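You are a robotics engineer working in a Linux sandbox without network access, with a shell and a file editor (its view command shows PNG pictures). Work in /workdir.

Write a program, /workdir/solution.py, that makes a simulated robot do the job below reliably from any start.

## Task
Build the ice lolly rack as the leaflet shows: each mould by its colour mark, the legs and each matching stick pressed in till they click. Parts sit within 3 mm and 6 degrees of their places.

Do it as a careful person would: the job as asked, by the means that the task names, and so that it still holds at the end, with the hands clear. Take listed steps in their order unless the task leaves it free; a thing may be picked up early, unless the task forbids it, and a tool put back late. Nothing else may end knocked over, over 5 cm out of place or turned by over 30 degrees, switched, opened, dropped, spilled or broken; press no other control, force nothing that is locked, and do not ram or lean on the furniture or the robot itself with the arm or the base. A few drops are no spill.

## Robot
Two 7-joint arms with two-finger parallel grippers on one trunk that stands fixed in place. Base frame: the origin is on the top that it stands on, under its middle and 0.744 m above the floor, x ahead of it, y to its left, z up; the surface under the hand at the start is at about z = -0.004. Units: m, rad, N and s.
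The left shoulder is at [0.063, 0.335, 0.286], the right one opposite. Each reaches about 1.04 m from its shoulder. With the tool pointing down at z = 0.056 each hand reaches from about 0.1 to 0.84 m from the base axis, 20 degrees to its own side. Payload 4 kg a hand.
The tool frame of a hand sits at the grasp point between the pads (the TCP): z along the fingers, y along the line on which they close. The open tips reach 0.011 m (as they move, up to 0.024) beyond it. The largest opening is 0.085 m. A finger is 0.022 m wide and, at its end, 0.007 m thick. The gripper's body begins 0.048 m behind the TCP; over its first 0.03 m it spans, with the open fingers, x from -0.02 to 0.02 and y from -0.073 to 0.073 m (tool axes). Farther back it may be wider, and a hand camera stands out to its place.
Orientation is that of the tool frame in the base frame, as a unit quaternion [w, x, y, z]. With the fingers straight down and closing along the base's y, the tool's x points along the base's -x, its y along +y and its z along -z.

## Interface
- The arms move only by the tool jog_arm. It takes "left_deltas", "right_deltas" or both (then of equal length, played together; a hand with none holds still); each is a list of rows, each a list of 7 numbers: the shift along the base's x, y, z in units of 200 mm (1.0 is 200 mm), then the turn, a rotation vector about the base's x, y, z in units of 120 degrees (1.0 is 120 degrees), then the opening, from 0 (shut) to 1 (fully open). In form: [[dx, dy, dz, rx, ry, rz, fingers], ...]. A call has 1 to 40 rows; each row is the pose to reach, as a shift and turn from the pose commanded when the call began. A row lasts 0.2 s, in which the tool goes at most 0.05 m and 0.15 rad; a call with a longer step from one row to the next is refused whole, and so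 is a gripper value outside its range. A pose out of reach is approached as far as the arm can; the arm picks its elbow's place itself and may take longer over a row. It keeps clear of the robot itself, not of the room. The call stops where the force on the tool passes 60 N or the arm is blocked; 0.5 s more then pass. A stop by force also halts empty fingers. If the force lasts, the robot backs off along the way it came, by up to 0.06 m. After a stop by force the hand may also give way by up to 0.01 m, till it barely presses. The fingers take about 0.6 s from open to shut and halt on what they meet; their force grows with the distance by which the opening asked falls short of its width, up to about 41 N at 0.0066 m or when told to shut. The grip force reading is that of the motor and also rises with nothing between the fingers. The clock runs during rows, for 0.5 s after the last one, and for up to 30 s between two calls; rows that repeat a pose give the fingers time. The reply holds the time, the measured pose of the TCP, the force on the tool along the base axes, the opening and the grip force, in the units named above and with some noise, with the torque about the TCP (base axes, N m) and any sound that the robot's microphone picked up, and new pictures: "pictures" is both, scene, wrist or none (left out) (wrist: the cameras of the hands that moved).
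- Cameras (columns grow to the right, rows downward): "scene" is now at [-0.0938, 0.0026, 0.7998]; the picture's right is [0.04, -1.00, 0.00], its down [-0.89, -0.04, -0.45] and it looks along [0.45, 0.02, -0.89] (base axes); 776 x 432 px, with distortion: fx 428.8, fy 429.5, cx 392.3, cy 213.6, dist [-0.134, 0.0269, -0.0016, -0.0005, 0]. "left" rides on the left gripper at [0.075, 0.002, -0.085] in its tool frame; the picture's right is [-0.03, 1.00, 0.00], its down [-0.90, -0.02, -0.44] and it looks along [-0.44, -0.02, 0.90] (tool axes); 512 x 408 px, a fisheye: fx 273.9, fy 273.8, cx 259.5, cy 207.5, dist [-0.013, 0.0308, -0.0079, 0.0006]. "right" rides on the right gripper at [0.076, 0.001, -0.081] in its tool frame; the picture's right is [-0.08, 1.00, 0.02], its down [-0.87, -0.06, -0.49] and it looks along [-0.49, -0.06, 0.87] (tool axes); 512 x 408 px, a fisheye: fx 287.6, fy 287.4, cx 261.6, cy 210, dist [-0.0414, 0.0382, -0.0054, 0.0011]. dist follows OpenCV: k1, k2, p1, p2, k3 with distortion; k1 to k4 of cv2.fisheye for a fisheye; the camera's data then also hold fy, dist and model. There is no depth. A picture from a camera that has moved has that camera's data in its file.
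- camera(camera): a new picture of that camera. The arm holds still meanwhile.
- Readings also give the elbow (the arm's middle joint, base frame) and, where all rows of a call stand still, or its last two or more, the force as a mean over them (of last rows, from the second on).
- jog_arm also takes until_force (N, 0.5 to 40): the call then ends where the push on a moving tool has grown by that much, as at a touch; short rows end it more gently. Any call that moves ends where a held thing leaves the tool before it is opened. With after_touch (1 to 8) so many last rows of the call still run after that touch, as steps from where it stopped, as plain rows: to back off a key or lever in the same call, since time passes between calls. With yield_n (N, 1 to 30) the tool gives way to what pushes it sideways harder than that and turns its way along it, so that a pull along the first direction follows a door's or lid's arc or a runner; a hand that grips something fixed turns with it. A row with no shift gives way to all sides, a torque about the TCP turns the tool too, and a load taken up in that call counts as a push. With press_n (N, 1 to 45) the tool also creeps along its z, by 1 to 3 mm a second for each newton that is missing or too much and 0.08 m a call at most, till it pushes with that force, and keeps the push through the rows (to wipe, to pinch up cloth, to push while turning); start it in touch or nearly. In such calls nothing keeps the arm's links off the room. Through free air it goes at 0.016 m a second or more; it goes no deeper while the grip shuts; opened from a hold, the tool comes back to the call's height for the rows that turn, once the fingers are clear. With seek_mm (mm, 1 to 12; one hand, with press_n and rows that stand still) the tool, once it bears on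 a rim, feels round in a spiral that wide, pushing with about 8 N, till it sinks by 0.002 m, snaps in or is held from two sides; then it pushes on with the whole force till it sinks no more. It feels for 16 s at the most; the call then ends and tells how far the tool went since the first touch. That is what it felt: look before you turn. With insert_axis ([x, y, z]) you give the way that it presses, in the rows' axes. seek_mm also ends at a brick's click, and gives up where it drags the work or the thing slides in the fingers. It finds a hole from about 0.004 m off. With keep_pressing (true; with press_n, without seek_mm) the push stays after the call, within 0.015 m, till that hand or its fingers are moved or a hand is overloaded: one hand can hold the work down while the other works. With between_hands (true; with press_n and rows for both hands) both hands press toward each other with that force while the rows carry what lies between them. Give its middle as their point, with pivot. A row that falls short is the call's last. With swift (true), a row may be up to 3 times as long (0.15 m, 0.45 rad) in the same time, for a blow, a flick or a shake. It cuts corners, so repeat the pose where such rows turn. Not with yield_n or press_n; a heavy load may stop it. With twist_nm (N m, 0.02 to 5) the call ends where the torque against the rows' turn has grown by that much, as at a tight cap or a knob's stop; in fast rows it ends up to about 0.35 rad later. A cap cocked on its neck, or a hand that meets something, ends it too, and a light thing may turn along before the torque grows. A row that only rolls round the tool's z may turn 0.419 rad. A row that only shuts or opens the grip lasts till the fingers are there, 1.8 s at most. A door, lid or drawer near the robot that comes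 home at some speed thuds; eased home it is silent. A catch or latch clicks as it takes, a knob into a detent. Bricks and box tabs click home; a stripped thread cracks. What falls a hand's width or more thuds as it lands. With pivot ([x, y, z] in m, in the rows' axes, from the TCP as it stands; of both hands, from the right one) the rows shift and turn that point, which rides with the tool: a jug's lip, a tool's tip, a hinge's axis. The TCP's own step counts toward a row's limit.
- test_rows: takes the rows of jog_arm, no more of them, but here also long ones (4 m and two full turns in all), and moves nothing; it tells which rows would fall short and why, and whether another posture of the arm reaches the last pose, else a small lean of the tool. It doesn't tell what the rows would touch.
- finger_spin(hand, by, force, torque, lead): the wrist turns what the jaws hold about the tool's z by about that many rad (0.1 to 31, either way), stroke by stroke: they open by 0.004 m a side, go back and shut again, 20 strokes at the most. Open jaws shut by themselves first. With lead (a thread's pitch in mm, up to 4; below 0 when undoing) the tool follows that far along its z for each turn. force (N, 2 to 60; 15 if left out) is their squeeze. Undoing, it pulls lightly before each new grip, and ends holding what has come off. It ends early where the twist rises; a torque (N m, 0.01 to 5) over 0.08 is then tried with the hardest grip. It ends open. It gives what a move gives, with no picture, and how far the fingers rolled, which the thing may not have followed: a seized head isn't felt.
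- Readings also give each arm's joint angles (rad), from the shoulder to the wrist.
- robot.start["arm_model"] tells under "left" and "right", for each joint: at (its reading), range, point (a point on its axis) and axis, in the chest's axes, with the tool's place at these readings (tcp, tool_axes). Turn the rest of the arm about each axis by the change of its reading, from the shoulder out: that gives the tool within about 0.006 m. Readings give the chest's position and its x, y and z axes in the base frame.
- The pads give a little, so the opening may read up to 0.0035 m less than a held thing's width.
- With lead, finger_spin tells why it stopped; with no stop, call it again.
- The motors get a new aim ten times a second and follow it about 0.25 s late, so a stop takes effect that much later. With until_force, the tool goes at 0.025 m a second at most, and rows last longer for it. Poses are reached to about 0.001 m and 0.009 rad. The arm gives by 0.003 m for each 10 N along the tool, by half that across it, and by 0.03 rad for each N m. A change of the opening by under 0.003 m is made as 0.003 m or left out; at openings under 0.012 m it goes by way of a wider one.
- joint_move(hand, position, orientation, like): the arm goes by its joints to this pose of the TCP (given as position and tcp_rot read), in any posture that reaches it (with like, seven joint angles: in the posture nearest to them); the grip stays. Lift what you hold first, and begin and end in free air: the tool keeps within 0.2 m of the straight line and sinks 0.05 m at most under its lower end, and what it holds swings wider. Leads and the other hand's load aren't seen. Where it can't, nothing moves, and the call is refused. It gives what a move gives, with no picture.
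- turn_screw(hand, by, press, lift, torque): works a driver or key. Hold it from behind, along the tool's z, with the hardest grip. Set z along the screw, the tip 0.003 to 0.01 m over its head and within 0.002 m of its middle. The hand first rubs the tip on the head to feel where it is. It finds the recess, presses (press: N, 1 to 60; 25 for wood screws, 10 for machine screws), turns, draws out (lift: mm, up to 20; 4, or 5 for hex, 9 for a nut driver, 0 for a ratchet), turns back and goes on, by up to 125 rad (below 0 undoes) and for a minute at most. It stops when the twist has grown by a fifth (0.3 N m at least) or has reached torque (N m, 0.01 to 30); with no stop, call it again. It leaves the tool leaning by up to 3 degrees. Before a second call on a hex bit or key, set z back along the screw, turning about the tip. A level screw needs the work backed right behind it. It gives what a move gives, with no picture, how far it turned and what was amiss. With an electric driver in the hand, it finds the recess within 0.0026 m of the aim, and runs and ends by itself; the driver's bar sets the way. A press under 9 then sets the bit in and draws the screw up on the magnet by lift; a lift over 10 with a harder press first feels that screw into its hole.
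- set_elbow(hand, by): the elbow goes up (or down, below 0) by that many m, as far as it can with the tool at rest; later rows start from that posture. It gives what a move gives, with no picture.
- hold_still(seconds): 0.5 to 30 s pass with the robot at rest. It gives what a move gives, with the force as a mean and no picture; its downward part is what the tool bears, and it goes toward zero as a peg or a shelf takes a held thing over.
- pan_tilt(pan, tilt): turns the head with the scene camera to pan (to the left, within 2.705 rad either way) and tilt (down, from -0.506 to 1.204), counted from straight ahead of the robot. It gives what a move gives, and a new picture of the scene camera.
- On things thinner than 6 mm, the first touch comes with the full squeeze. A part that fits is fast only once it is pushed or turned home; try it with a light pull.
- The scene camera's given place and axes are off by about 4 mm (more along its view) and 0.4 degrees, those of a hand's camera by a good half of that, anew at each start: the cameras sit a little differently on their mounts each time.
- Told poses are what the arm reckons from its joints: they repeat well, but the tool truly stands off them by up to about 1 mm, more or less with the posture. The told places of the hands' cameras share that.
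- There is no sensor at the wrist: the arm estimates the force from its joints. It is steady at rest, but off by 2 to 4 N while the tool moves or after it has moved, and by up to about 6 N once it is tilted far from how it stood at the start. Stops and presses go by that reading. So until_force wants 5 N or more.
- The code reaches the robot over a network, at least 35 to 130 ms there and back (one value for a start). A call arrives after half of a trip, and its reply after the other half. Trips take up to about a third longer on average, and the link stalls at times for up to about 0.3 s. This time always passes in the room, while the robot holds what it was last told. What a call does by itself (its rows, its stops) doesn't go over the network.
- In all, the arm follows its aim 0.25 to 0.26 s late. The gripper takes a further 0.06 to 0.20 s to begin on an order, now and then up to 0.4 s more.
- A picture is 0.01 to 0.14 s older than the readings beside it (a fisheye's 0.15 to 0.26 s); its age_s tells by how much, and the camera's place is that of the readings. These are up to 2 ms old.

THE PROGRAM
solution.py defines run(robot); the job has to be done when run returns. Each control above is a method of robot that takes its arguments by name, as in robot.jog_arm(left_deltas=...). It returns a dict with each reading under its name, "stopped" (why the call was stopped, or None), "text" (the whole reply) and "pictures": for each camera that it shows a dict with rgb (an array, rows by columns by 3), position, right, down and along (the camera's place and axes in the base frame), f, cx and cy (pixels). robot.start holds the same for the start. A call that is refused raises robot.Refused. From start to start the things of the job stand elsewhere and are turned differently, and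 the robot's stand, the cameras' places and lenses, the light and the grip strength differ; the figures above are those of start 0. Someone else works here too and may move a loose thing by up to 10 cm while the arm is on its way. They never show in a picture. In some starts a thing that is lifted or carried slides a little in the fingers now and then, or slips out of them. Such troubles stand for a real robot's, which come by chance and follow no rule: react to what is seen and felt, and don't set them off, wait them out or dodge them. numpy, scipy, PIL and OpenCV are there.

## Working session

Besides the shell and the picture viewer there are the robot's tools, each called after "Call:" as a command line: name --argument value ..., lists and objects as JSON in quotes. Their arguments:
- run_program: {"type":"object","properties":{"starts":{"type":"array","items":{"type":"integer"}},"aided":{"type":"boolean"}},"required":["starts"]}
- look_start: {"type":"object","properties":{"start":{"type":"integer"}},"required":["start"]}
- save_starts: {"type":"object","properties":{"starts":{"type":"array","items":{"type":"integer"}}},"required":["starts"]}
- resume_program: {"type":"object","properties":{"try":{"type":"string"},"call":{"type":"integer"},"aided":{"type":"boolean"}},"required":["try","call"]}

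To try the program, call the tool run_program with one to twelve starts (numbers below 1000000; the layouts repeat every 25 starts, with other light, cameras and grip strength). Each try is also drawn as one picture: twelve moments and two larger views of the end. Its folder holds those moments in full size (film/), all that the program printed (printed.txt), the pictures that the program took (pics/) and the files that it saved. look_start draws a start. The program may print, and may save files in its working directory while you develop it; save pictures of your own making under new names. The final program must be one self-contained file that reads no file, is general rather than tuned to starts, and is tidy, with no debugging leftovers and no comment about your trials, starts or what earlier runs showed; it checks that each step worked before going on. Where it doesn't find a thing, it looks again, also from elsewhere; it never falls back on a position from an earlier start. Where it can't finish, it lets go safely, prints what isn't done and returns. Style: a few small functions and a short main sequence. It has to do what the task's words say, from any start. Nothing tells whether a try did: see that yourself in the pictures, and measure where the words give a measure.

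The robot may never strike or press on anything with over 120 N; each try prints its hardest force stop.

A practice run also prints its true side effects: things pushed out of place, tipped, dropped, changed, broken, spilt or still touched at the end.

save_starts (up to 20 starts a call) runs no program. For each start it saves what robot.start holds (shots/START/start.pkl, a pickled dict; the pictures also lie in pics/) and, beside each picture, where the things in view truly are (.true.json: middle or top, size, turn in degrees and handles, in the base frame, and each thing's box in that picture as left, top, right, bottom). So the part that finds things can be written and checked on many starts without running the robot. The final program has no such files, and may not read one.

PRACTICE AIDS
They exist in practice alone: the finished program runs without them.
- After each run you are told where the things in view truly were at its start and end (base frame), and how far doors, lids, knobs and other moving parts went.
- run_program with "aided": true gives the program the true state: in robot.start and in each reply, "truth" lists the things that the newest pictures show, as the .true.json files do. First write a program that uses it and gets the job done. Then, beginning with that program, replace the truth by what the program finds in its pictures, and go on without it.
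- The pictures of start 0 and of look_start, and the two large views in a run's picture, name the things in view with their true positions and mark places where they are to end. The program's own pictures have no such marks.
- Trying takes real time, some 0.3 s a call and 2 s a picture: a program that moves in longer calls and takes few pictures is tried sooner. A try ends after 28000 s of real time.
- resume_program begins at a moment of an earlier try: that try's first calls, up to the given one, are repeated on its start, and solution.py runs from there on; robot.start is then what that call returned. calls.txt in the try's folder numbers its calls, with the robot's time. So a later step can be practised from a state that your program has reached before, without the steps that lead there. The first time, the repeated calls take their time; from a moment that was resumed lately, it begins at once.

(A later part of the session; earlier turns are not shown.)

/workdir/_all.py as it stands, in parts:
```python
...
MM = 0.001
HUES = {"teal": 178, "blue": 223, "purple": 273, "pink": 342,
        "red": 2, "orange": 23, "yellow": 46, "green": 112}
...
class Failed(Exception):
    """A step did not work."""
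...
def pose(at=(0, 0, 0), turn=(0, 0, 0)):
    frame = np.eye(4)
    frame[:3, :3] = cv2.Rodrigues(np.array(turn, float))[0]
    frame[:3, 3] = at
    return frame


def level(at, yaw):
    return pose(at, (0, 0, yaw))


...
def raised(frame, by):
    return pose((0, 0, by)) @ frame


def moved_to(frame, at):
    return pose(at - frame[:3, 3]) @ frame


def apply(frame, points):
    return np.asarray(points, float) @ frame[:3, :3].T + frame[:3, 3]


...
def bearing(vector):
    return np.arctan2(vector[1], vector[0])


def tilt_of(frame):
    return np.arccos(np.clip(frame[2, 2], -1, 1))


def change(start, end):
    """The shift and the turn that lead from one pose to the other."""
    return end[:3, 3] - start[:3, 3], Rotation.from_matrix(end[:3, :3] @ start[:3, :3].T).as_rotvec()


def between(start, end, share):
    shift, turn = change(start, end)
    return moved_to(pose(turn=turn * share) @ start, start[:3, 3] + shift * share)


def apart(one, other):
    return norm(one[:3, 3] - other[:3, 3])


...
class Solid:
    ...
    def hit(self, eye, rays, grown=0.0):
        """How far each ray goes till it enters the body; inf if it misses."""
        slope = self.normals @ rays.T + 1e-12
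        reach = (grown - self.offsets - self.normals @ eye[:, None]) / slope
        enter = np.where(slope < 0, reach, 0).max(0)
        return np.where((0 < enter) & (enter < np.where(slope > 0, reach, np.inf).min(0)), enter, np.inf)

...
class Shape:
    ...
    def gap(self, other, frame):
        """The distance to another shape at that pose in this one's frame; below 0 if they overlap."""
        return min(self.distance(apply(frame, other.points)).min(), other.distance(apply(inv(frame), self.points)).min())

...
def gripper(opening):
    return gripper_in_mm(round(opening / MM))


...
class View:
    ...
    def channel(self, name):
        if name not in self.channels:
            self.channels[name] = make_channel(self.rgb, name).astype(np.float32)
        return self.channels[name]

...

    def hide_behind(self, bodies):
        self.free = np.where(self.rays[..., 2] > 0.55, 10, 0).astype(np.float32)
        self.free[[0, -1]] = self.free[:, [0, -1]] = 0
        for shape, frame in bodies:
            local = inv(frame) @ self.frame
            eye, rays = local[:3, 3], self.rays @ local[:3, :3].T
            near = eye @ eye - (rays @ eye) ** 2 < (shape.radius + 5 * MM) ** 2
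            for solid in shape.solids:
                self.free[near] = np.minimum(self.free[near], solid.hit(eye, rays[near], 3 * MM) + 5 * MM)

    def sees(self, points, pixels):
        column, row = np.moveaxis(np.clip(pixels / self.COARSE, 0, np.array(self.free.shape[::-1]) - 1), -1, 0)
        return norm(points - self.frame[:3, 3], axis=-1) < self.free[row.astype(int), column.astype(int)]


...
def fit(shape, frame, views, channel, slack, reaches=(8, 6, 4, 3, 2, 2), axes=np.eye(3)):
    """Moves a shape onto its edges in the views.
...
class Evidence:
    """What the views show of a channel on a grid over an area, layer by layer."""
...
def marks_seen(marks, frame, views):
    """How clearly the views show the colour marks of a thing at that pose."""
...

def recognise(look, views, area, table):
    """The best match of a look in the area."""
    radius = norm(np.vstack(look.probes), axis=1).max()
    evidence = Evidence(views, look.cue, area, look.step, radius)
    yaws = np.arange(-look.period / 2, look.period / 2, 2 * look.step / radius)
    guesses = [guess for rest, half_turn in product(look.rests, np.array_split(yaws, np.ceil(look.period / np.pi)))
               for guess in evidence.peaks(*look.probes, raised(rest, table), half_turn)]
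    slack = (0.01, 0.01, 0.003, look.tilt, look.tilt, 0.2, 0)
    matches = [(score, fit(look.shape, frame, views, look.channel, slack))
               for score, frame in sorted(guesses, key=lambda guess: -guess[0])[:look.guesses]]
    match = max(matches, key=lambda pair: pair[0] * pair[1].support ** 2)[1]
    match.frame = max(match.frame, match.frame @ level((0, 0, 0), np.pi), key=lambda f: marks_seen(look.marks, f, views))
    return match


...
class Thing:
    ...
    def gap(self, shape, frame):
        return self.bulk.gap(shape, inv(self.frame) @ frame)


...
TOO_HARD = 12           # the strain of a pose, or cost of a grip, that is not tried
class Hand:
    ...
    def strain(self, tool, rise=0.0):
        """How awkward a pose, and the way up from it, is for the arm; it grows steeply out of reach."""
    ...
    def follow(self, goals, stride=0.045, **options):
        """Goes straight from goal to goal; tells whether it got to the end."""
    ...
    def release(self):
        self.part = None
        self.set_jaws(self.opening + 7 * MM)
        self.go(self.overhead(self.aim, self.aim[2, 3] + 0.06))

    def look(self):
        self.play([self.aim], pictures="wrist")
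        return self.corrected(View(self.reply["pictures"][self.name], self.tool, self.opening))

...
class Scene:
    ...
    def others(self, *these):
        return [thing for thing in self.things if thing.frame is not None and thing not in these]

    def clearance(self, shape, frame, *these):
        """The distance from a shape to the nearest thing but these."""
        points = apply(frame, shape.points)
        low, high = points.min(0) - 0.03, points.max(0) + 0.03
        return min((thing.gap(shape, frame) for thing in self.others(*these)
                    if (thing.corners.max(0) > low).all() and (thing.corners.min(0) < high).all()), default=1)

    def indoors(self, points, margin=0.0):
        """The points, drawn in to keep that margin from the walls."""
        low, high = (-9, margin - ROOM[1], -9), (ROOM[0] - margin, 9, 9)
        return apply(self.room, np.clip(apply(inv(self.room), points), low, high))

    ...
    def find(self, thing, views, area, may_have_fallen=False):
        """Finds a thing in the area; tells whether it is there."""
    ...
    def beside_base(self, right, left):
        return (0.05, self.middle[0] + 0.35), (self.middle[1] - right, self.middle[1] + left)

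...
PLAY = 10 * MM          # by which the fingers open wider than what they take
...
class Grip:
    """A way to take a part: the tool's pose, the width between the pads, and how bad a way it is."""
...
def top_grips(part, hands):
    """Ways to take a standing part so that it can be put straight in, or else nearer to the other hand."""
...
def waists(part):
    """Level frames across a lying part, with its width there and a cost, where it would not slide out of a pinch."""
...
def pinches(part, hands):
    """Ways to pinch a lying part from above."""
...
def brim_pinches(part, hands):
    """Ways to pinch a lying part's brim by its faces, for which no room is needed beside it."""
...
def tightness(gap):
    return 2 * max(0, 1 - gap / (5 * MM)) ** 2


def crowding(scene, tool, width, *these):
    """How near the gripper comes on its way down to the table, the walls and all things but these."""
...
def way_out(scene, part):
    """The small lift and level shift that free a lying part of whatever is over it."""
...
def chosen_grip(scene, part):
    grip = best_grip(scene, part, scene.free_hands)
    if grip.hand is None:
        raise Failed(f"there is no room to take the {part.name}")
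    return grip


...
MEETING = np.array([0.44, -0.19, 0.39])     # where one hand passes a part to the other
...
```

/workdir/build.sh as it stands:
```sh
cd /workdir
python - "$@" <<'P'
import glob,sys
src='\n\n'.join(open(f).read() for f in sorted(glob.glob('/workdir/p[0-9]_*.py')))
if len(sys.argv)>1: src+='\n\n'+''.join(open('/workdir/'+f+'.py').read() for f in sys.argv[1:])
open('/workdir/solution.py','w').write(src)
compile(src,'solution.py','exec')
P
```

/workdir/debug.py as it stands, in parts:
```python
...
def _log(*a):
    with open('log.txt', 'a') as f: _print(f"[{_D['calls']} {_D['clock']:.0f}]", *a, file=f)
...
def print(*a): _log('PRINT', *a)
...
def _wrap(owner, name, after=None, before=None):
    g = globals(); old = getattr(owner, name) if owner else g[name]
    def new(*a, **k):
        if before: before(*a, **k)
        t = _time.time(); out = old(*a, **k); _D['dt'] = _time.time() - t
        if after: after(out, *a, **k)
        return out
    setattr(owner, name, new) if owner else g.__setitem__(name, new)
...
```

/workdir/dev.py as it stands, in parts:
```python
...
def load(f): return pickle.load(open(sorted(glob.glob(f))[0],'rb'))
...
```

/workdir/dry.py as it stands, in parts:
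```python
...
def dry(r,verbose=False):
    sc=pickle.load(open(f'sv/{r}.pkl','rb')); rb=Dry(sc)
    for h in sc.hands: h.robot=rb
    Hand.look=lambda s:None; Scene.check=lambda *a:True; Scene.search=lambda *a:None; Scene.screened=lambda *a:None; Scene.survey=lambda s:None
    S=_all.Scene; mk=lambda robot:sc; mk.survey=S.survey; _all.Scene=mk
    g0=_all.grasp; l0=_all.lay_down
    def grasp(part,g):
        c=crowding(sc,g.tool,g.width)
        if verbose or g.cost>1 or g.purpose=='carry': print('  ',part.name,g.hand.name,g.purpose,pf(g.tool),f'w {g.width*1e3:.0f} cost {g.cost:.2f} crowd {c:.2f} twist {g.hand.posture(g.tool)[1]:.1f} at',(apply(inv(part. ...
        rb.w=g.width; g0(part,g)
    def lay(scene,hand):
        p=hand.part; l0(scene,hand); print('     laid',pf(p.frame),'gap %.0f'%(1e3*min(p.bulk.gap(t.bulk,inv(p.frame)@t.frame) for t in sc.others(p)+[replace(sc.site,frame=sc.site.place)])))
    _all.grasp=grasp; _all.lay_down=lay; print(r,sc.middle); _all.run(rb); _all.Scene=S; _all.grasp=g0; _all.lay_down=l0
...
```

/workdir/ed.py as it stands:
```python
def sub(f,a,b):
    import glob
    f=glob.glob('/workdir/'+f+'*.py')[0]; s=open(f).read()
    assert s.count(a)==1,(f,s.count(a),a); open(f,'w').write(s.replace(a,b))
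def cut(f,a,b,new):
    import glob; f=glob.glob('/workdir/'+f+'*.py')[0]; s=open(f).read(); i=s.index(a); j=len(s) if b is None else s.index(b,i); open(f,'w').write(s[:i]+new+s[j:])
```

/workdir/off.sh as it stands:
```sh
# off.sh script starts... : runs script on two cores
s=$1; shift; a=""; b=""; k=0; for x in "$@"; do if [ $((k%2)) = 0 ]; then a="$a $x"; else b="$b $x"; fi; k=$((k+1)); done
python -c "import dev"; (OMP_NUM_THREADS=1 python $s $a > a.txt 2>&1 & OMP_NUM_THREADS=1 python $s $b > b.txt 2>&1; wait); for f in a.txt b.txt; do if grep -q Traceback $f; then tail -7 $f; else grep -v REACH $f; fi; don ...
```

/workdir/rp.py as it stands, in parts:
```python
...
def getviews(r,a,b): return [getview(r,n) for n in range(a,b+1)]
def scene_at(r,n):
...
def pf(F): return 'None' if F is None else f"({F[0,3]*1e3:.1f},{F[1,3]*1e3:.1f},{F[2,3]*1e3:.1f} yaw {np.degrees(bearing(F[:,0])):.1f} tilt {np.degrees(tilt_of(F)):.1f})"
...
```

```bash
cd /workdir && python - <<'E'
from ed import sub, cut
cut('p2_','def recognise(',None,'''def colour_covered(look, frame, views):
    """By how many patches of the views a shape at that pose covers more of its colour than of others."""
    total = 0
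    for view in views:
        shade = cv2.resize(view.channel(look.channel), view.free.shape[::-1])
        total += (np.minimum(shade[view.depth(look.shape, frame) < view.free] / 0.15, 2) - 1).sum()
    return total


def recognise(look, views, area, table):
    """The best match of a look in the area; what lies is also tried end for end."""
    def best_of(guesses):
        slack = (0.01, 0.01, 0.003, look.tilt, look.tilt, 0.2, 0)
        matches = [(score, fit(look.shape, frame, views, look.channel, slack)) for score, frame in guesses]
        if look.cue in HUES:
            matches = [(colour_covered(look, match.frame, views), match) for _, match in matches]
        return max(matches, key=lambda pair: pair[0] * pair[1].support ** 2)[1]

    radius = norm(np.vstack(look.probes), axis=1).max()
    evidence = Evidence(views, look.cue, area, look.step, radius)
    yaws = np.arange(-look.period / 2, look.period / 2, 2 * look.step / radius)
    peaks = [peak for rest in look.rests for peak in evidence.peaks(*look.probes, raised(rest, table), yaws)]
    best = best_of(sorted(peaks, key=lambda peak: -peak[0])[:look.guesses])
    if look.cue in HUES and tilt_of(best.frame) > 0.6:
        best = best_of((0, best.frame @ pose(turn=(0, flip + swing, 0)) @ pose(turn=(nod, 0, 0)))
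                       for flip, swing, nod in product((0, np.pi), (0, -0.3, 0.3), (0, -0.3, 0.3)))
    best.frame = max(best.frame, best.frame @ level((0, 0, 0), np.pi), key=lambda frame: marks_seen(look.marks, frame, views))
    return best
''')
cut('p2_','    def hide_behind(','    def sees(','''    def depth(self, shape, frame, grown=0.0):
        """How far each ray goes till it meets a shape; inf where it misses."""
        local = inv(frame) @ self.frame
        eye, rays = local[:3, 3], self.rays @ local[:3, :3].T
        near = eye @ eye - (rays @ eye) ** 2 < (shape.radius + 5 * MM) ** 2
        depth = np.full(near.shape, np.inf, np.float32)
        for solid in shape.solids:
            depth[near] = np.minimum(depth[near], solid.hit(eye, rays[near], grown))
        return depth

    def hide_behind(self, bodies):
        self.free = np.where(self.rays[..., 2] > 0.55, 10, 0).astype(np.float32)
        self.free[[0, -1]] = self.free[:, [0, -1]] = 0
        for shape, frame in bodies:
            self.free = np.minimum(self.free, self.depth(shape, frame, 3 * MM) + 5 * MM)

''')
E
cat > t28.py <<'E'
# re-recognise sticks from survey views; saves scenes for dry.py
from rp import *
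for r in sys.argv[1:]:
    sc=scene_at(r,18); vs=getviews(r,1,17); T={x['name']:x for v in vs for x in v.P['truth'] or []}
    for t in sc.sticks:
        if t.frame is not None and not t.stands:
            old=t.frame; sc.find(t,vs,sc.beside_base(.05,.8)); d=np.degrees(np.arccos(min(1,old[:3,2]@t.frame[:3,2])))
            e=norm(apply(t.frame,(0,0,-.0105*sc.size))-T[t.name]['centre'])*1e3 if t.name in T else 0
            if d>6 or apart(old,t.frame)>.003 or e>4: print(r,t.name,pf(old),'->',pf(t.frame),'err %.0f'%e,T.get(t.name,{}).get('tilt'))
    del sc.get; pickle.dump(sc,open(f'sv/{r}.pkl','wb'))
E
time sh off.sh t28.py $(seq 100 124); time timeout 400 sh off.sh dry.py 100 106 108 122 107 115
```

```text
100 yellow stick (466.4,346.9,25.7 yaw 105.1 tilt 74.9) -> (447.6,340.5,20.6 yaw -76.4 tilt 105.5) err 2 106
106 purple stick (460.1,439.3,14.9 yaw 25.4 tilt 75.6) -> (462.5,434.0,14.8 yaw -148.6 tilt 106.7) err 0 None
108 pink stick (344.4,305.4,18.8 yaw -92.9 tilt 79.0) -> (342.5,304.9,20.5 yaw 88.7 tilt 91.9) err 0 None
120 teal stick (438.3,8.3,11.7 yaw -92.4 tilt 88.4) -> (438.2,8.3,15.0 yaw -92.6 tilt 81.1) err 1 85
113 blue stick (244.5,331.8,19.2 yaw 86.8 tilt 106.1) -> (244.3,331.8,19.1 yaw 86.1 tilt 106.3) err 4 106
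100 [ 0.3447 -0.0757 -0.0029]
   orange stick left carry (442.1,63.0,28.1 yaw -55.8 tilt 154.8) w 62 cost 3.16 crowd 0.05 twist -0.4 at [ -4. -14.  18.] out [0. 0.] rack 1
     laid (465.4,470.4,18.5 yaw 21.3 tilt 76.6) gap 29
   blue stick left pass (261.3,328.2,51.9 yaw -31.2 tilt 154.8) w 15 cost 3.58 crowd 1.56 twist -0.5 at [  0.  -4. -52.] out [-30.   0.] rack 12
   pink stick right carry (301.8,105.4,52.4 yaw 100.9 tilt 163.0) w 9 cost 3.69 crowd 0.32 twist 0.7 at [-1.  9. -1.] out [-50.   0.] rack 14
     laid (152.5,-60.7,19.0 yaw -70.7 tilt 107.0) gap 45
   orange stick left pass (448.6,508.2,28.0 yaw -65.9 tilt 167.4) w 15 cost 1.31 crowd 0.01 twist -1.6 at [  1.  -5. -38.] out [0. 0.] rack 16
   yellow stick left carry (497.0,351.6,48.9 yaw 12.6 tilt 167.4) w 15 cost 3.26 crowd 0.53 twist 0.2 at [  1. -10. -55.] out [ 87. -50.] rack 17
     laid (463.5,470.9,17.8 yaw 25.0 tilt 105.5) gap 27
108 [ 0.3464  0.0991 -0.0033]
   pink stick right carry (309.3,291.1,24.8 yaw 58.6 tilt 167.4) w 77 cost 3.51 crowd 0.10 twist -0.2 at [ -9. -20. -30.] out [ -0. -60.] rack 0
     laid (184.3,46.5,16.7 yaw 106.9 tilt 91.9) gap 34
   teal stick left carry (525.3,401.5,23.1 yaw -3.3 tilt 180.0) w 59 cost 2.08 crowd 0.02 twist -0.2 at [ -0. -13.   9.] out [50.  0.] rack 11
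     laid (262.6,651.6,19.5 yaw 147.0 tilt 108.9) gap 38
   yellow stick left carry (427.1,580.9,27.1 yaw 98.5 tilt 180.0) w 76 cost 2.94 crowd 0.06 twist 1.1 at [  8. -21. -22.] out [0. 0.] rack 17
     laid (262.2,645.3,18.7 yaw -128.5 tilt 107.8) gap 38
107 [ 0.3512  0.1179 -0.0009]
   pink stick left carry (352.2,289.8,27.7 yaw -87.6 tilt 167.4) w 67 cost 3.26 crowd 0.06 twist -1.4 at [  9. -18. -22.] out [0. 0.] rack 2
     laid (227.7,640.3,18.0 yaw -125.2 tilt 105.9) gap 52
   plate left seat (230.2,-160.1,45.1 yaw 44.9 tilt 173.7) w 6 cost 1.29 crowd 0.17 twist 2.0 at [0. 0. 4.] out [0. 0.] rack 2
   purple stick left carry (554.9,476.8,26.3 yaw 27.1 tilt 180.0) w 13 cost 2.24 crowd 0.00 twist 0.2 at [ -0. -10. -42.] out [10.  0.] rack 13
     laid (370.4,644.1,17.1 yaw 50.3 tilt 85.6) gap 43
   orange stick left carry (489.9,264.9,23.5 yaw -41.2 tilt 180.0) w 52 cost 2.12 crowd 0.02 twist -0.6 at [ -1. -15.   3.] out [0. 0.] rack 16
     laid (236.5,643.0,17.9 yaw 149.1 tilt 105.9) gap 45
106 [ 0.3382  0.0663 -0.0077]
     laid (551.9,627.9,12.3 yaw 120.7 tilt 86.2) gap 50
   purple stick left carry (491.5,414.3,26.7 yaw -0.0 tilt 167.4) w 77 cost 3.22 crowd 0.13 twist -0.2 at [ -9. -20. -24.] out [50.  0.] rack 13
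     laid (559.5,507.1,14.0 yaw 25.4 tilt 106.7) gap 30
122 [ 0.2898  0.1171 -0.0043]
   pink stick right carry (257.5,310.8,28.5 yaw 47.3 tilt 142.2) w 58 cost 5.12 crowd 0.35 twist -0.4 at [-0. -9.  4.] out [-30.   0.] rack 0
     laid (442.8,43.6,17.2 yaw 52.4 tilt 106.9) gap 2
   blue stick left pass (244.0,544.2,49.6 yaw -55.9 tilt 180.0) w 15 cost 1.05 crowd 0.10 twist -1.8 at [  0. -10. -55.] out [-17.  10.] rack 12
   purple stick left carry (475.7,427.7,31.1 yaw 3.9 tilt 167.4) w 61 cost 3.94 crowd 0.00 twist -0.2 at [  7. -15.  25.] out [50.  0.] rack 13
     laid (492.6,664.4,16.6 yaw 126.3 tilt 102.8) gap 31
   yellow stick left carry (339.9,620.3,16.2 yaw 94.1 tilt 180.0) w 57 cost 3.26 crowd 0.02 twist 0.8 at [-13. -16.  27.] out [0. 0.] rack 17
     laid (479.2,667.6,18.4 yaw -145.4 tilt 108.3) gap 45
115 [ 0.3431  0.041  -0.0005]
   pink stick left carry (312.6,196.5,25.4 yaw -86.0 tilt 180.0) w 53 cost 2.16 crowd 0.00 twist -1.0 at [ -0. -12.   8.] out [0. 0.] rack 1
     laid (529.1,746.3,19.0 yaw 131.1 tilt 106.9) gap 186
   orange stick left pass (471.5,190.3,38.6 yaw -141.1 tilt 167.4) w 13 cost 1.13 crowd 0.59 twist -2.1 at [ -0.  -9. -35.] out [0. 0.] rack 1
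     laid (551.6,587.1,18.3 yaw 117.4 tilt 105.9) gap 69
   blue stick left pass (307.3,473.5,46.4 yaw -71.8 tilt 180.0) w 13 cost 2.60 crowd 1.61 twist -1.8 at [  1. -10. -50.] out [-20.   0.] rack 12
   yellow stick left carry (502.0,443.1,24.6 yaw -0.4 tilt 180.0) w 53 cost 2.05 crowd 0.00 twist -0.2 at [ -1. -14.   4.] out [40.  0.] rack 17
     laid (528.5,746.9,20.4 yaw 130.6 tilt 108.9) gap 188
real	2m18.855s
user	4m25.036s
sys	0m1.092s

real	0m47.883s
user	1m24.798s
sys	0m0.301s
```

```bash
cd /workdir
cat > t30.py <<'E'
from rp import *
for r in range(100,125):
    sc=scene_at(r,18); R=sc.right; out=[]
    for t in sc.sticks:
        t.frame=level(MEETING,bearing(MEETING-sc.left.shoulder)+np.pi/2)
        g=min((g for g in top_grips(t,[R]) if g.purpose=='seat'),key=lambda g:g.cost); out.append((round(g.cost,1),round(180-np.degrees(tilt_of(g.tool)))))
    if max(out)[0]>.5: print(r,sc.middle,max(out))
E
python t30.py; time timeout 500 sh off.sh dry.py 101 102 103 104 105 109 110 111 112 113 114 116 117 118 119 120 121 123 124 | grep -v laid | awk '/cost/{ if ($0 ~ /cost [12]\./ && $0 !~ /seat/) next } {print}' | sed 's/([^)]*yaw [^ ]*//; s/twist.*out/out/' | cut -c1-120
```

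```text
113 [ 0.2505 -0.2368 -0.    ] (np.float64(1.8), 10)
120 [ 0.2365 -0.2515 -0.0015] (np.float64(1.8), 10)
101 [ 0.3548  0.112  -0.0028]
   pink stick left carry  tilt 180.0) w 65 cost 3.01 crowd 0.07 out [-9. -5.] rack 14
103 [ 0.3727  0.1356 -0.0056]
105 [ 0.3459 -0.1592 -0.0097]
110 [ 0.3623 -0.1966 -0.0089]
112 [ 0.3099  0.1197 -0.007 ]
   plate right seat  tilt 169.7) w 6 cost 1.00 crowd 0.17 out [0. 0.] rack 2
   pink stick left carry  tilt 167.4) w 14 cost 3.72 crowd 0.35 out [0. 0.] rack 14
114 [ 0.3181  0.0948 -0.0042]
   plate right seat  tilt 176.5) w 6 cost 1.77 crowd 0.17 out [0. 0.] rack 1
there is no room to take the teal stick; trying again
there is no room to take the teal stick; trying again
there is no room to take the teal stick; trying again
there is no room to take the teal stick; trying again
there is no room to take the teal stick; trying again
stopped, as there is no room to take the teal stick; not built in: teal stick, blue stick, purple stick, pink stick, red
117 [ 0.3442  0.0567 -0.0017]
   pink stick right carry  tilt 180.0) w 73 cost 3.26 crowd 0.02 out [-9.  5.] rack 14
119 [ 0.3629  0.1374 -0.0092]
121 [ 0.388  -0.1843 -0.0077]
   pink stick left pass  tilt 180.0) w 14 cost 3.22 crowd 2.60 out [0. 0.] rack 2
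124 [ 0.3399 -0.2242 -0.0056]
   leg right seat  tilt 180.0) w 6 cost 1.50 crowd 0.00 out [0. 0.] rack 1
   orange stick left carry  tilt 180.0) w 53 cost 3.33 crowd 0.12 out [0. 0.] rack 16
   green stick right seat  tilt 178.6) w 11 cost 1.58 crowd 0.01 out [0. 0.] rack 18
102 [ 0.3593 -0.136  -0.0084]
   leg right seat  tilt 160.5) w 6 cost 1.20 crowd 0.00 out [0. 0.] rack 0
104 [ 0.3131 -0.0502 -0.0065]
109 [ 0.3253  0.1144 -0.005 ]
   orange stick left carry  tilt 180.0) w 77 cost 3.02 crowd 0.13 out [0. 0.] rack 2
   plate left seat  tilt 173.8) w 6 cost 1.05 crowd 0.17 out [0. 0.] rack 2
111 [ 0.3276  0.1228 -0.0063]
113 [ 0.2505 -0.2368 -0.    ]
   leg right seat  tilt 170.3) w 6 cost 3.44 crowd 0.00 out [0. 0.] rack 0
   pink stick right carry  tilt 150.4) w 8 cost 3.93 crowd 0.09 out [-43.  25.] rack 14
   yellow stick right seat  tilt 170.3) w 10 cost 1.68 crowd 0.00 out [0. 0.] rack 17
   green stick right seat  tilt 170.6) w 10 cost 1.68 crowd 0.01 out [0. 0.] rack 18
116 [ 0.3515  0.1278 -0.0079]
   pink stick left carry  tilt 180.0) w 53 cost 3.41 crowd 0.00 out [0. 0.] rack 0
   orange stick left carry  tilt 180.0) w 67 cost 3.10 crowd 0.14 out [ -0. -10.] rack 16
118 [ 0.3358  0.0304 -0.0053]
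   orange stick left carry  tilt 167.4) w 68 cost 3.14 crowd 0.06 out [0. 0.] rack 16
120 [ 0.2365 -0.2515 -0.0015]
   leg right seat  tilt 170.3) w 6 cost 1.25 crowd 0.00 out [0. 0.] rack 0
   pink stick left carry  tilt 180.0) w 56 cost 3.06 crowd 0.06 out [-20.   0.] rack 1
   yellow stick right seat  tilt 170.3) w 10 cost 1.69 crowd 0.00 out [0. 0.] rack 17
   green stick right seat  tilt 170.4) w 10 cost 1.04 crowd 0.00 out [0. 0.] rack 18
123 [ 0.3186 -0.0688 -0.0077]
   blue stick left carry  tilt 167.4) w 73 cost 3.08 crowd 0.02 out [0. 0.] rack 12
real	2m31.639s
user	4m4.186s
sys	0m0.216s
```

```bash
cd /workdir && cat > t31.py <<'E'
from rp import *
sc=pickle.load(open('sv/114.pkl','rb')); t=sc.sticks[0]
for p in sc.parts[:11]: p.frame=p.place; p.built=True
out=way_out(sc,t); print(pf(t.frame),out[:3,3],pf(sc.room),pf(sc.stand.frame))
G=sorted([*pinches(t,[sc.left]),*brim_pinches(t,[sc.left])],key=lambda g:g.cost); n=0
for g in G:
    c=crowding(sc,g.tool,g.width)
    if c<9:
        sh=gripper(g.width); P=apply(out@g.tool,sh.points)
        print(pf(g.tool),round(g.width*1e3),round(g.cost,1),round(c,1),round(g.hand.strain(out@g.tool,.15),1),'wall',norm(sc.indoors(P)-P,axis=1).max().round(3),min((round(x.gap(sh,out@g.tool),3),x.name) for x in sc.others(t))); n+=1
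        if n>6: break
E
python t31.py
```

```text
(553.1,381.4,17.3 yaw 78.4 tilt 113.4) [0.07  0.    0.014] (541.4,114.4,5.1 yaw -5.9 tilt 0.0) (474.7,425.8,68.4 yaw -96.0 tilt 0.0)
(576.4,375.7,21.0 yaw -13.7 tilt 180.0) 23 2.0 0.5 0.0 wall 0.012 (np.float64(-0.005), 'leaflet')
(576.4,375.7,21.0 yaw 166.3 tilt 180.0) 23 2.0 0.5 14.3 wall 0.0 (np.float64(-0.005), 'leaflet')
(581.3,374.5,20.4 yaw -13.7 tilt 180.0) 23 2.2 1.1 0.0 wall 0.017 (np.float64(-0.006), 'leaflet')
(581.3,374.5,20.4 yaw 166.3 tilt 180.0) 23 2.2 1.1 15.3 wall 0.0 (np.float64(-0.006), 'leaflet')
(565.9,378.3,24.0 yaw 166.3 tilt 167.4) 58 2.4 1.8 12.0 wall 0.022 (np.float64(-0.009), 'leaflet')
(581.3,374.5,24.8 yaw -13.7 tilt 180.0) 23 2.7 0.7 0.0 wall 0.017 (np.float64(-0.006), 'leaflet')
(581.3,374.5,24.8 yaw 166.3 tilt 180.0) 23 2.7 0.7 15.3 wall 0.0 (np.float64(-0.006), 'leaflet')
```

```bash
cd /workdir && python - <<'E'
from ed import sub, cut
cut('p6_','def way_out(','def chosen_grip(','''def ways_out(scene, part):
    """Moves, with their costs, that draw a part out from under whatever is over it."""
    def gap(frame):
        return scene.clearance(part.bulk, frame, part)

    def free(frame):
        return all(gap(raised(frame, by)) > 6 * MM for by in np.arange(0.01, 0.12, 0.01))

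    lifted = raised(part.frame, SKIM)
    if part.stands or free(lifted):
        return [(0, raised(pose(), SKIM))]
    ways = []
    for heading, curve in product(np.arange(12) * np.pi / 6, (0, -20, 20)):
        cost = 0.02 * abs(curve)
        for far in np.arange(0.01, 0.13, 0.01):
            at = apply(level(lifted[:3, 3], heading), (far, 0, 0))
            frame = moved_to(level((0, 0, 0), curve * far) @ lifted, at)
            cost += 0.05 + 0.2 * tightness(gap(frame))
            if free(frame):
                ways.append((cost, frame @ inv(part.frame)))
                break
    return sorted(ways, key=lambda way: way[0])[:12]


def best_grip(scene, part, hands):
    """The grip that costs least; one like a grip that has been tried costs more."""
    best, ways = Grip(None, None, 0, TOO_HARD, None), ways_out(scene, part)
    grips = top_grips(part, hands) if part.stands else [*pinches(part, hands), *brim_pinches(part, hands)]
    for grip in sorted(grips, key=lambda grip: grip.cost):
        if grip.cost >= best.cost:
            break
        repeats = sum(norm(tool - grip.tool) < 0.4 and apart(tool, grip.tool) < 8 * MM for tool in part.tried)
        grip.cost += grip.hand.strain(grip.tool, 0.09) + repeats / 2
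        if grip.cost < best.cost:
            grip.cost += crowding(scene, grip.tool, grip.width)
        for cost, out in ways:
            cost += grip.cost
            if cost < best.cost and len(ways) > 1:
                cost += grip.hand.strain(out @ grip.tool, 0.15) + crowding(scene, out @ grip.tool, grip.width - PLAY, part)
            if cost < best.cost:
                best = replace(grip, cost=cost, out=out)
    return best


''')
sub('p6_','''CARRY = {''','''SKIM = 14 * MM          # by which a part is lifted before it is drawn out sideways
CARRY = {''')
sub('p6_','''        cost = hand.strain(tool, 0.09) + abs(pitch) + 5 * abs(roll)
''','''        cost = abs(pitch) + 5 * abs(roll)
''')
sub('p7_','raised(hand.aim, grip.out[2, 3])','raised(hand.aim, SKIM)')
sub('debug','''{(g.out[:2,3]*1e3).round()}''','''{(change(g.tool,g.out@g.tool)[0][:2]*1e3).round()} {np.degrees(bearing(g.out[:,0])):.0f}''')
sub('dry',"(g.out[:2,3]*1e3).round()","(change(g.tool,g.out@g.tool)[0][:2]*1e3).round(),round(np.degrees(bearing(g.out[:,0])))")
E
time timeout 500 sh off.sh dry.py 114 100 106 108 122 115 | grep -v -E "laid|out \[0. 0.\]" | cut -c1-170
```

```text
114 [ 0.3181  0.0948 -0.0042]
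   teal stick left carry (576.4,375.7,21.0 yaw -13.7 tilt 180.0) w 23 cost 3.36 crowd 0.52 twist -0.3 at [ 1. -9. 30.] out [44. 22.] 57 rack 11
   pink stick left carry (384.2,308.5,29.3 yaw 31.6 tilt 180.0) w 74 cost 2.89 crowd 0.01 twist 0.6 at [-12. -21. -21.] out [-10.  -0.] 0 rack 14
106 [ 0.3382  0.0663 -0.0077]
   purple stick left carry (491.5,414.3,26.7 yaw -0.0 tilt 167.4) w 77 cost 3.49 crowd 0.13 twist -0.2 at [ -9. -20. -24.] out [50.  0.] 0 rack 13
122 [ 0.2898  0.1171 -0.0043]
   pink stick right carry (244.0,306.7,30.3 yaw 32.3 tilt 180.0) w 23 cost 4.70 crowd 1.09 twist -0.7 at [-0. -4. 31.] out [-35. -20.] 0 rack 0
   blue stick left pass (244.0,544.2,49.6 yaw -55.9 tilt 180.0) w 15 cost 1.33 crowd 0.10 twist -1.8 at [  0. -10. -55.] out [-20.   0.] 0 rack 12
   purple stick left carry (475.7,427.7,31.1 yaw 3.9 tilt 167.4) w 61 cost 4.20 crowd 0.00 twist -0.2 at [  7. -15.  25.] out [50.  0.] 0 rack 13
100 [ 0.3447 -0.0757 -0.0029]
   pink stick left carry (306.5,106.3,27.8 yaw 10.9 tilt 180.0) w 60 cost 2.58 crowd 0.06 twist 0.9 at [  1. -15.   9.] out [-50.   0.] 0 rack 0
   yellow stick left carry (497.4,351.6,49.1 yaw 12.6 tilt 180.0) w 15 cost 3.02 crowd 0.00 twist 0.2 at [  1.  -9. -50.] out [ 30. -93.] -80 rack 17
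108 [ 0.3464  0.0991 -0.0033]
   pink stick right carry (307.8,288.7,23.8 yaw 58.6 tilt 154.8) w 77 cost 6.14 crowd 0.14 twist -0.2 at [ -7. -20. -29.] out [-14. -47.] 57 rack 0
   teal stick left carry (545.3,400.3,20.5 yaw -3.3 tilt 180.0) w 23 cost 2.34 crowd 0.01 twist -0.2 at [-0. -9. 29.] out [50.  0.] 0 rack 11
115 [ 0.3431  0.041  -0.0005]
   blue stick left pass (307.3,473.5,46.4 yaw -71.8 tilt 180.0) w 13 cost 2.87 crowd 1.61 twist -1.8 at [  1. -10. -50.] out [-20.   0.] 0 rack 12
   yellow stick left carry (502.0,443.1,24.6 yaw -0.4 tilt 180.0) w 53 cost 2.27 crowd 0.00 twist -0.2 at [ -1. -14.   4.] out [ 35. -20.] 0 rack 17
real	1m5.658s
user	2m5.741s
sys	0m0.342s
```

```bash
cd /workdir && python - <<'E'
from ed import sub, cut
sub('p6_','''            cost += grip.cost
            if cost < best.cost and len(ways) > 1:
                cost += grip.hand.strain(out @ grip.tool, 0.15) + crowding(scene, out @ grip.tool, grip.width - PLAY, part)
            if cost < best.cost:
                best = replace(grip, cost=cost, out=out)
''','''            if 0 < cost < best.cost - grip.cost:
                cost += grip.hand.strain(out @ grip.tool, 0.15) + crowding(scene, out @ grip.tool, grip.width - PLAY, part)
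            if cost < best.cost - grip.cost:
                best = replace(grip, cost=grip.cost + cost, out=out)
''')
sub('p7_','''    if not part.stands:
        free = grip.out @ hand.aim
        hand.follow([raised(hand.aim, SKIM), free], 4 * MM, until_force=10)
        if apart(hand.tool, free) > 5 * MM:
            hand.release()
            raise Failed(f"the {part.name} is caught")
''','''    if not part.stands:
        draw_out(hand, grip.out @ part.frame)
''')
sub('p7_','def pick(','''def draw_out(hand, goal):
    """Lifts the held part a little and takes it to that pose; lets go if it is caught."""
    part = hand.part
    tools = [between(raised(part.frame, SKIM), goal, share) @ inv(hand.hold) for share in np.linspace(0, 1, 5)]
    hand.follow(tools, 4 * MM, until_force=10)
    if apart(part.frame, goal) > 6 * MM:
        hand.release()
        raise Failed(f"the {part.name} is caught")


def pick(''')
sub('debug',"'line_up', 'make_room')","'line_up', 'make_room')")
sub('debug',"_wrap(Hand, 'play', _played)","""_wrap(Hand, 'play', _played)
_wrap(Hand, 'rub', lambda o, h, g: _log('   rub', round(o * 1e3, 1)))
_wrap(Scene, 'find_rack', before=lambda sc: _log('FIND_RACK'))
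_wrap(Hand, 'feel', lambda o, h, g: _log('  feel left', round(o * 1e3, 1)))""")
sub('debug',"if not ok and not k.get('until_force')","if not ok and _sys._getframe(2).f_code.co_name != 'rub' and not k.get('until_force')")
E
cat brief.py; cp p*.py bak/; sh build.sh debug
```

```text
import sys,glob,re
for d in sorted(sum([glob.glob('/workdir/runs/'+a+'*') for a in sys.argv[1:]],[])):
    L=open(d+'/log.txt').read().split('\n'); print('==',d.split('/')[-1],L[-2][:60],'handovers',sum('HAND_OVER' in l for l in L),'laydowns',sum('LAY_DOWN' in l for l in L))
    cur=''
    for l in L:
        if 'BUILD_IN' in l: cur=l.split('BUILD_IN')[1]
        if any(k in l for k in ('PRINT','REFUSED','SHORT','ELBOW','Error','blocked','left the tool','thud','passed')): print('  ',cur,'|',re.sub(r', "(left|right) joints allow.*','',l)[:330])
```

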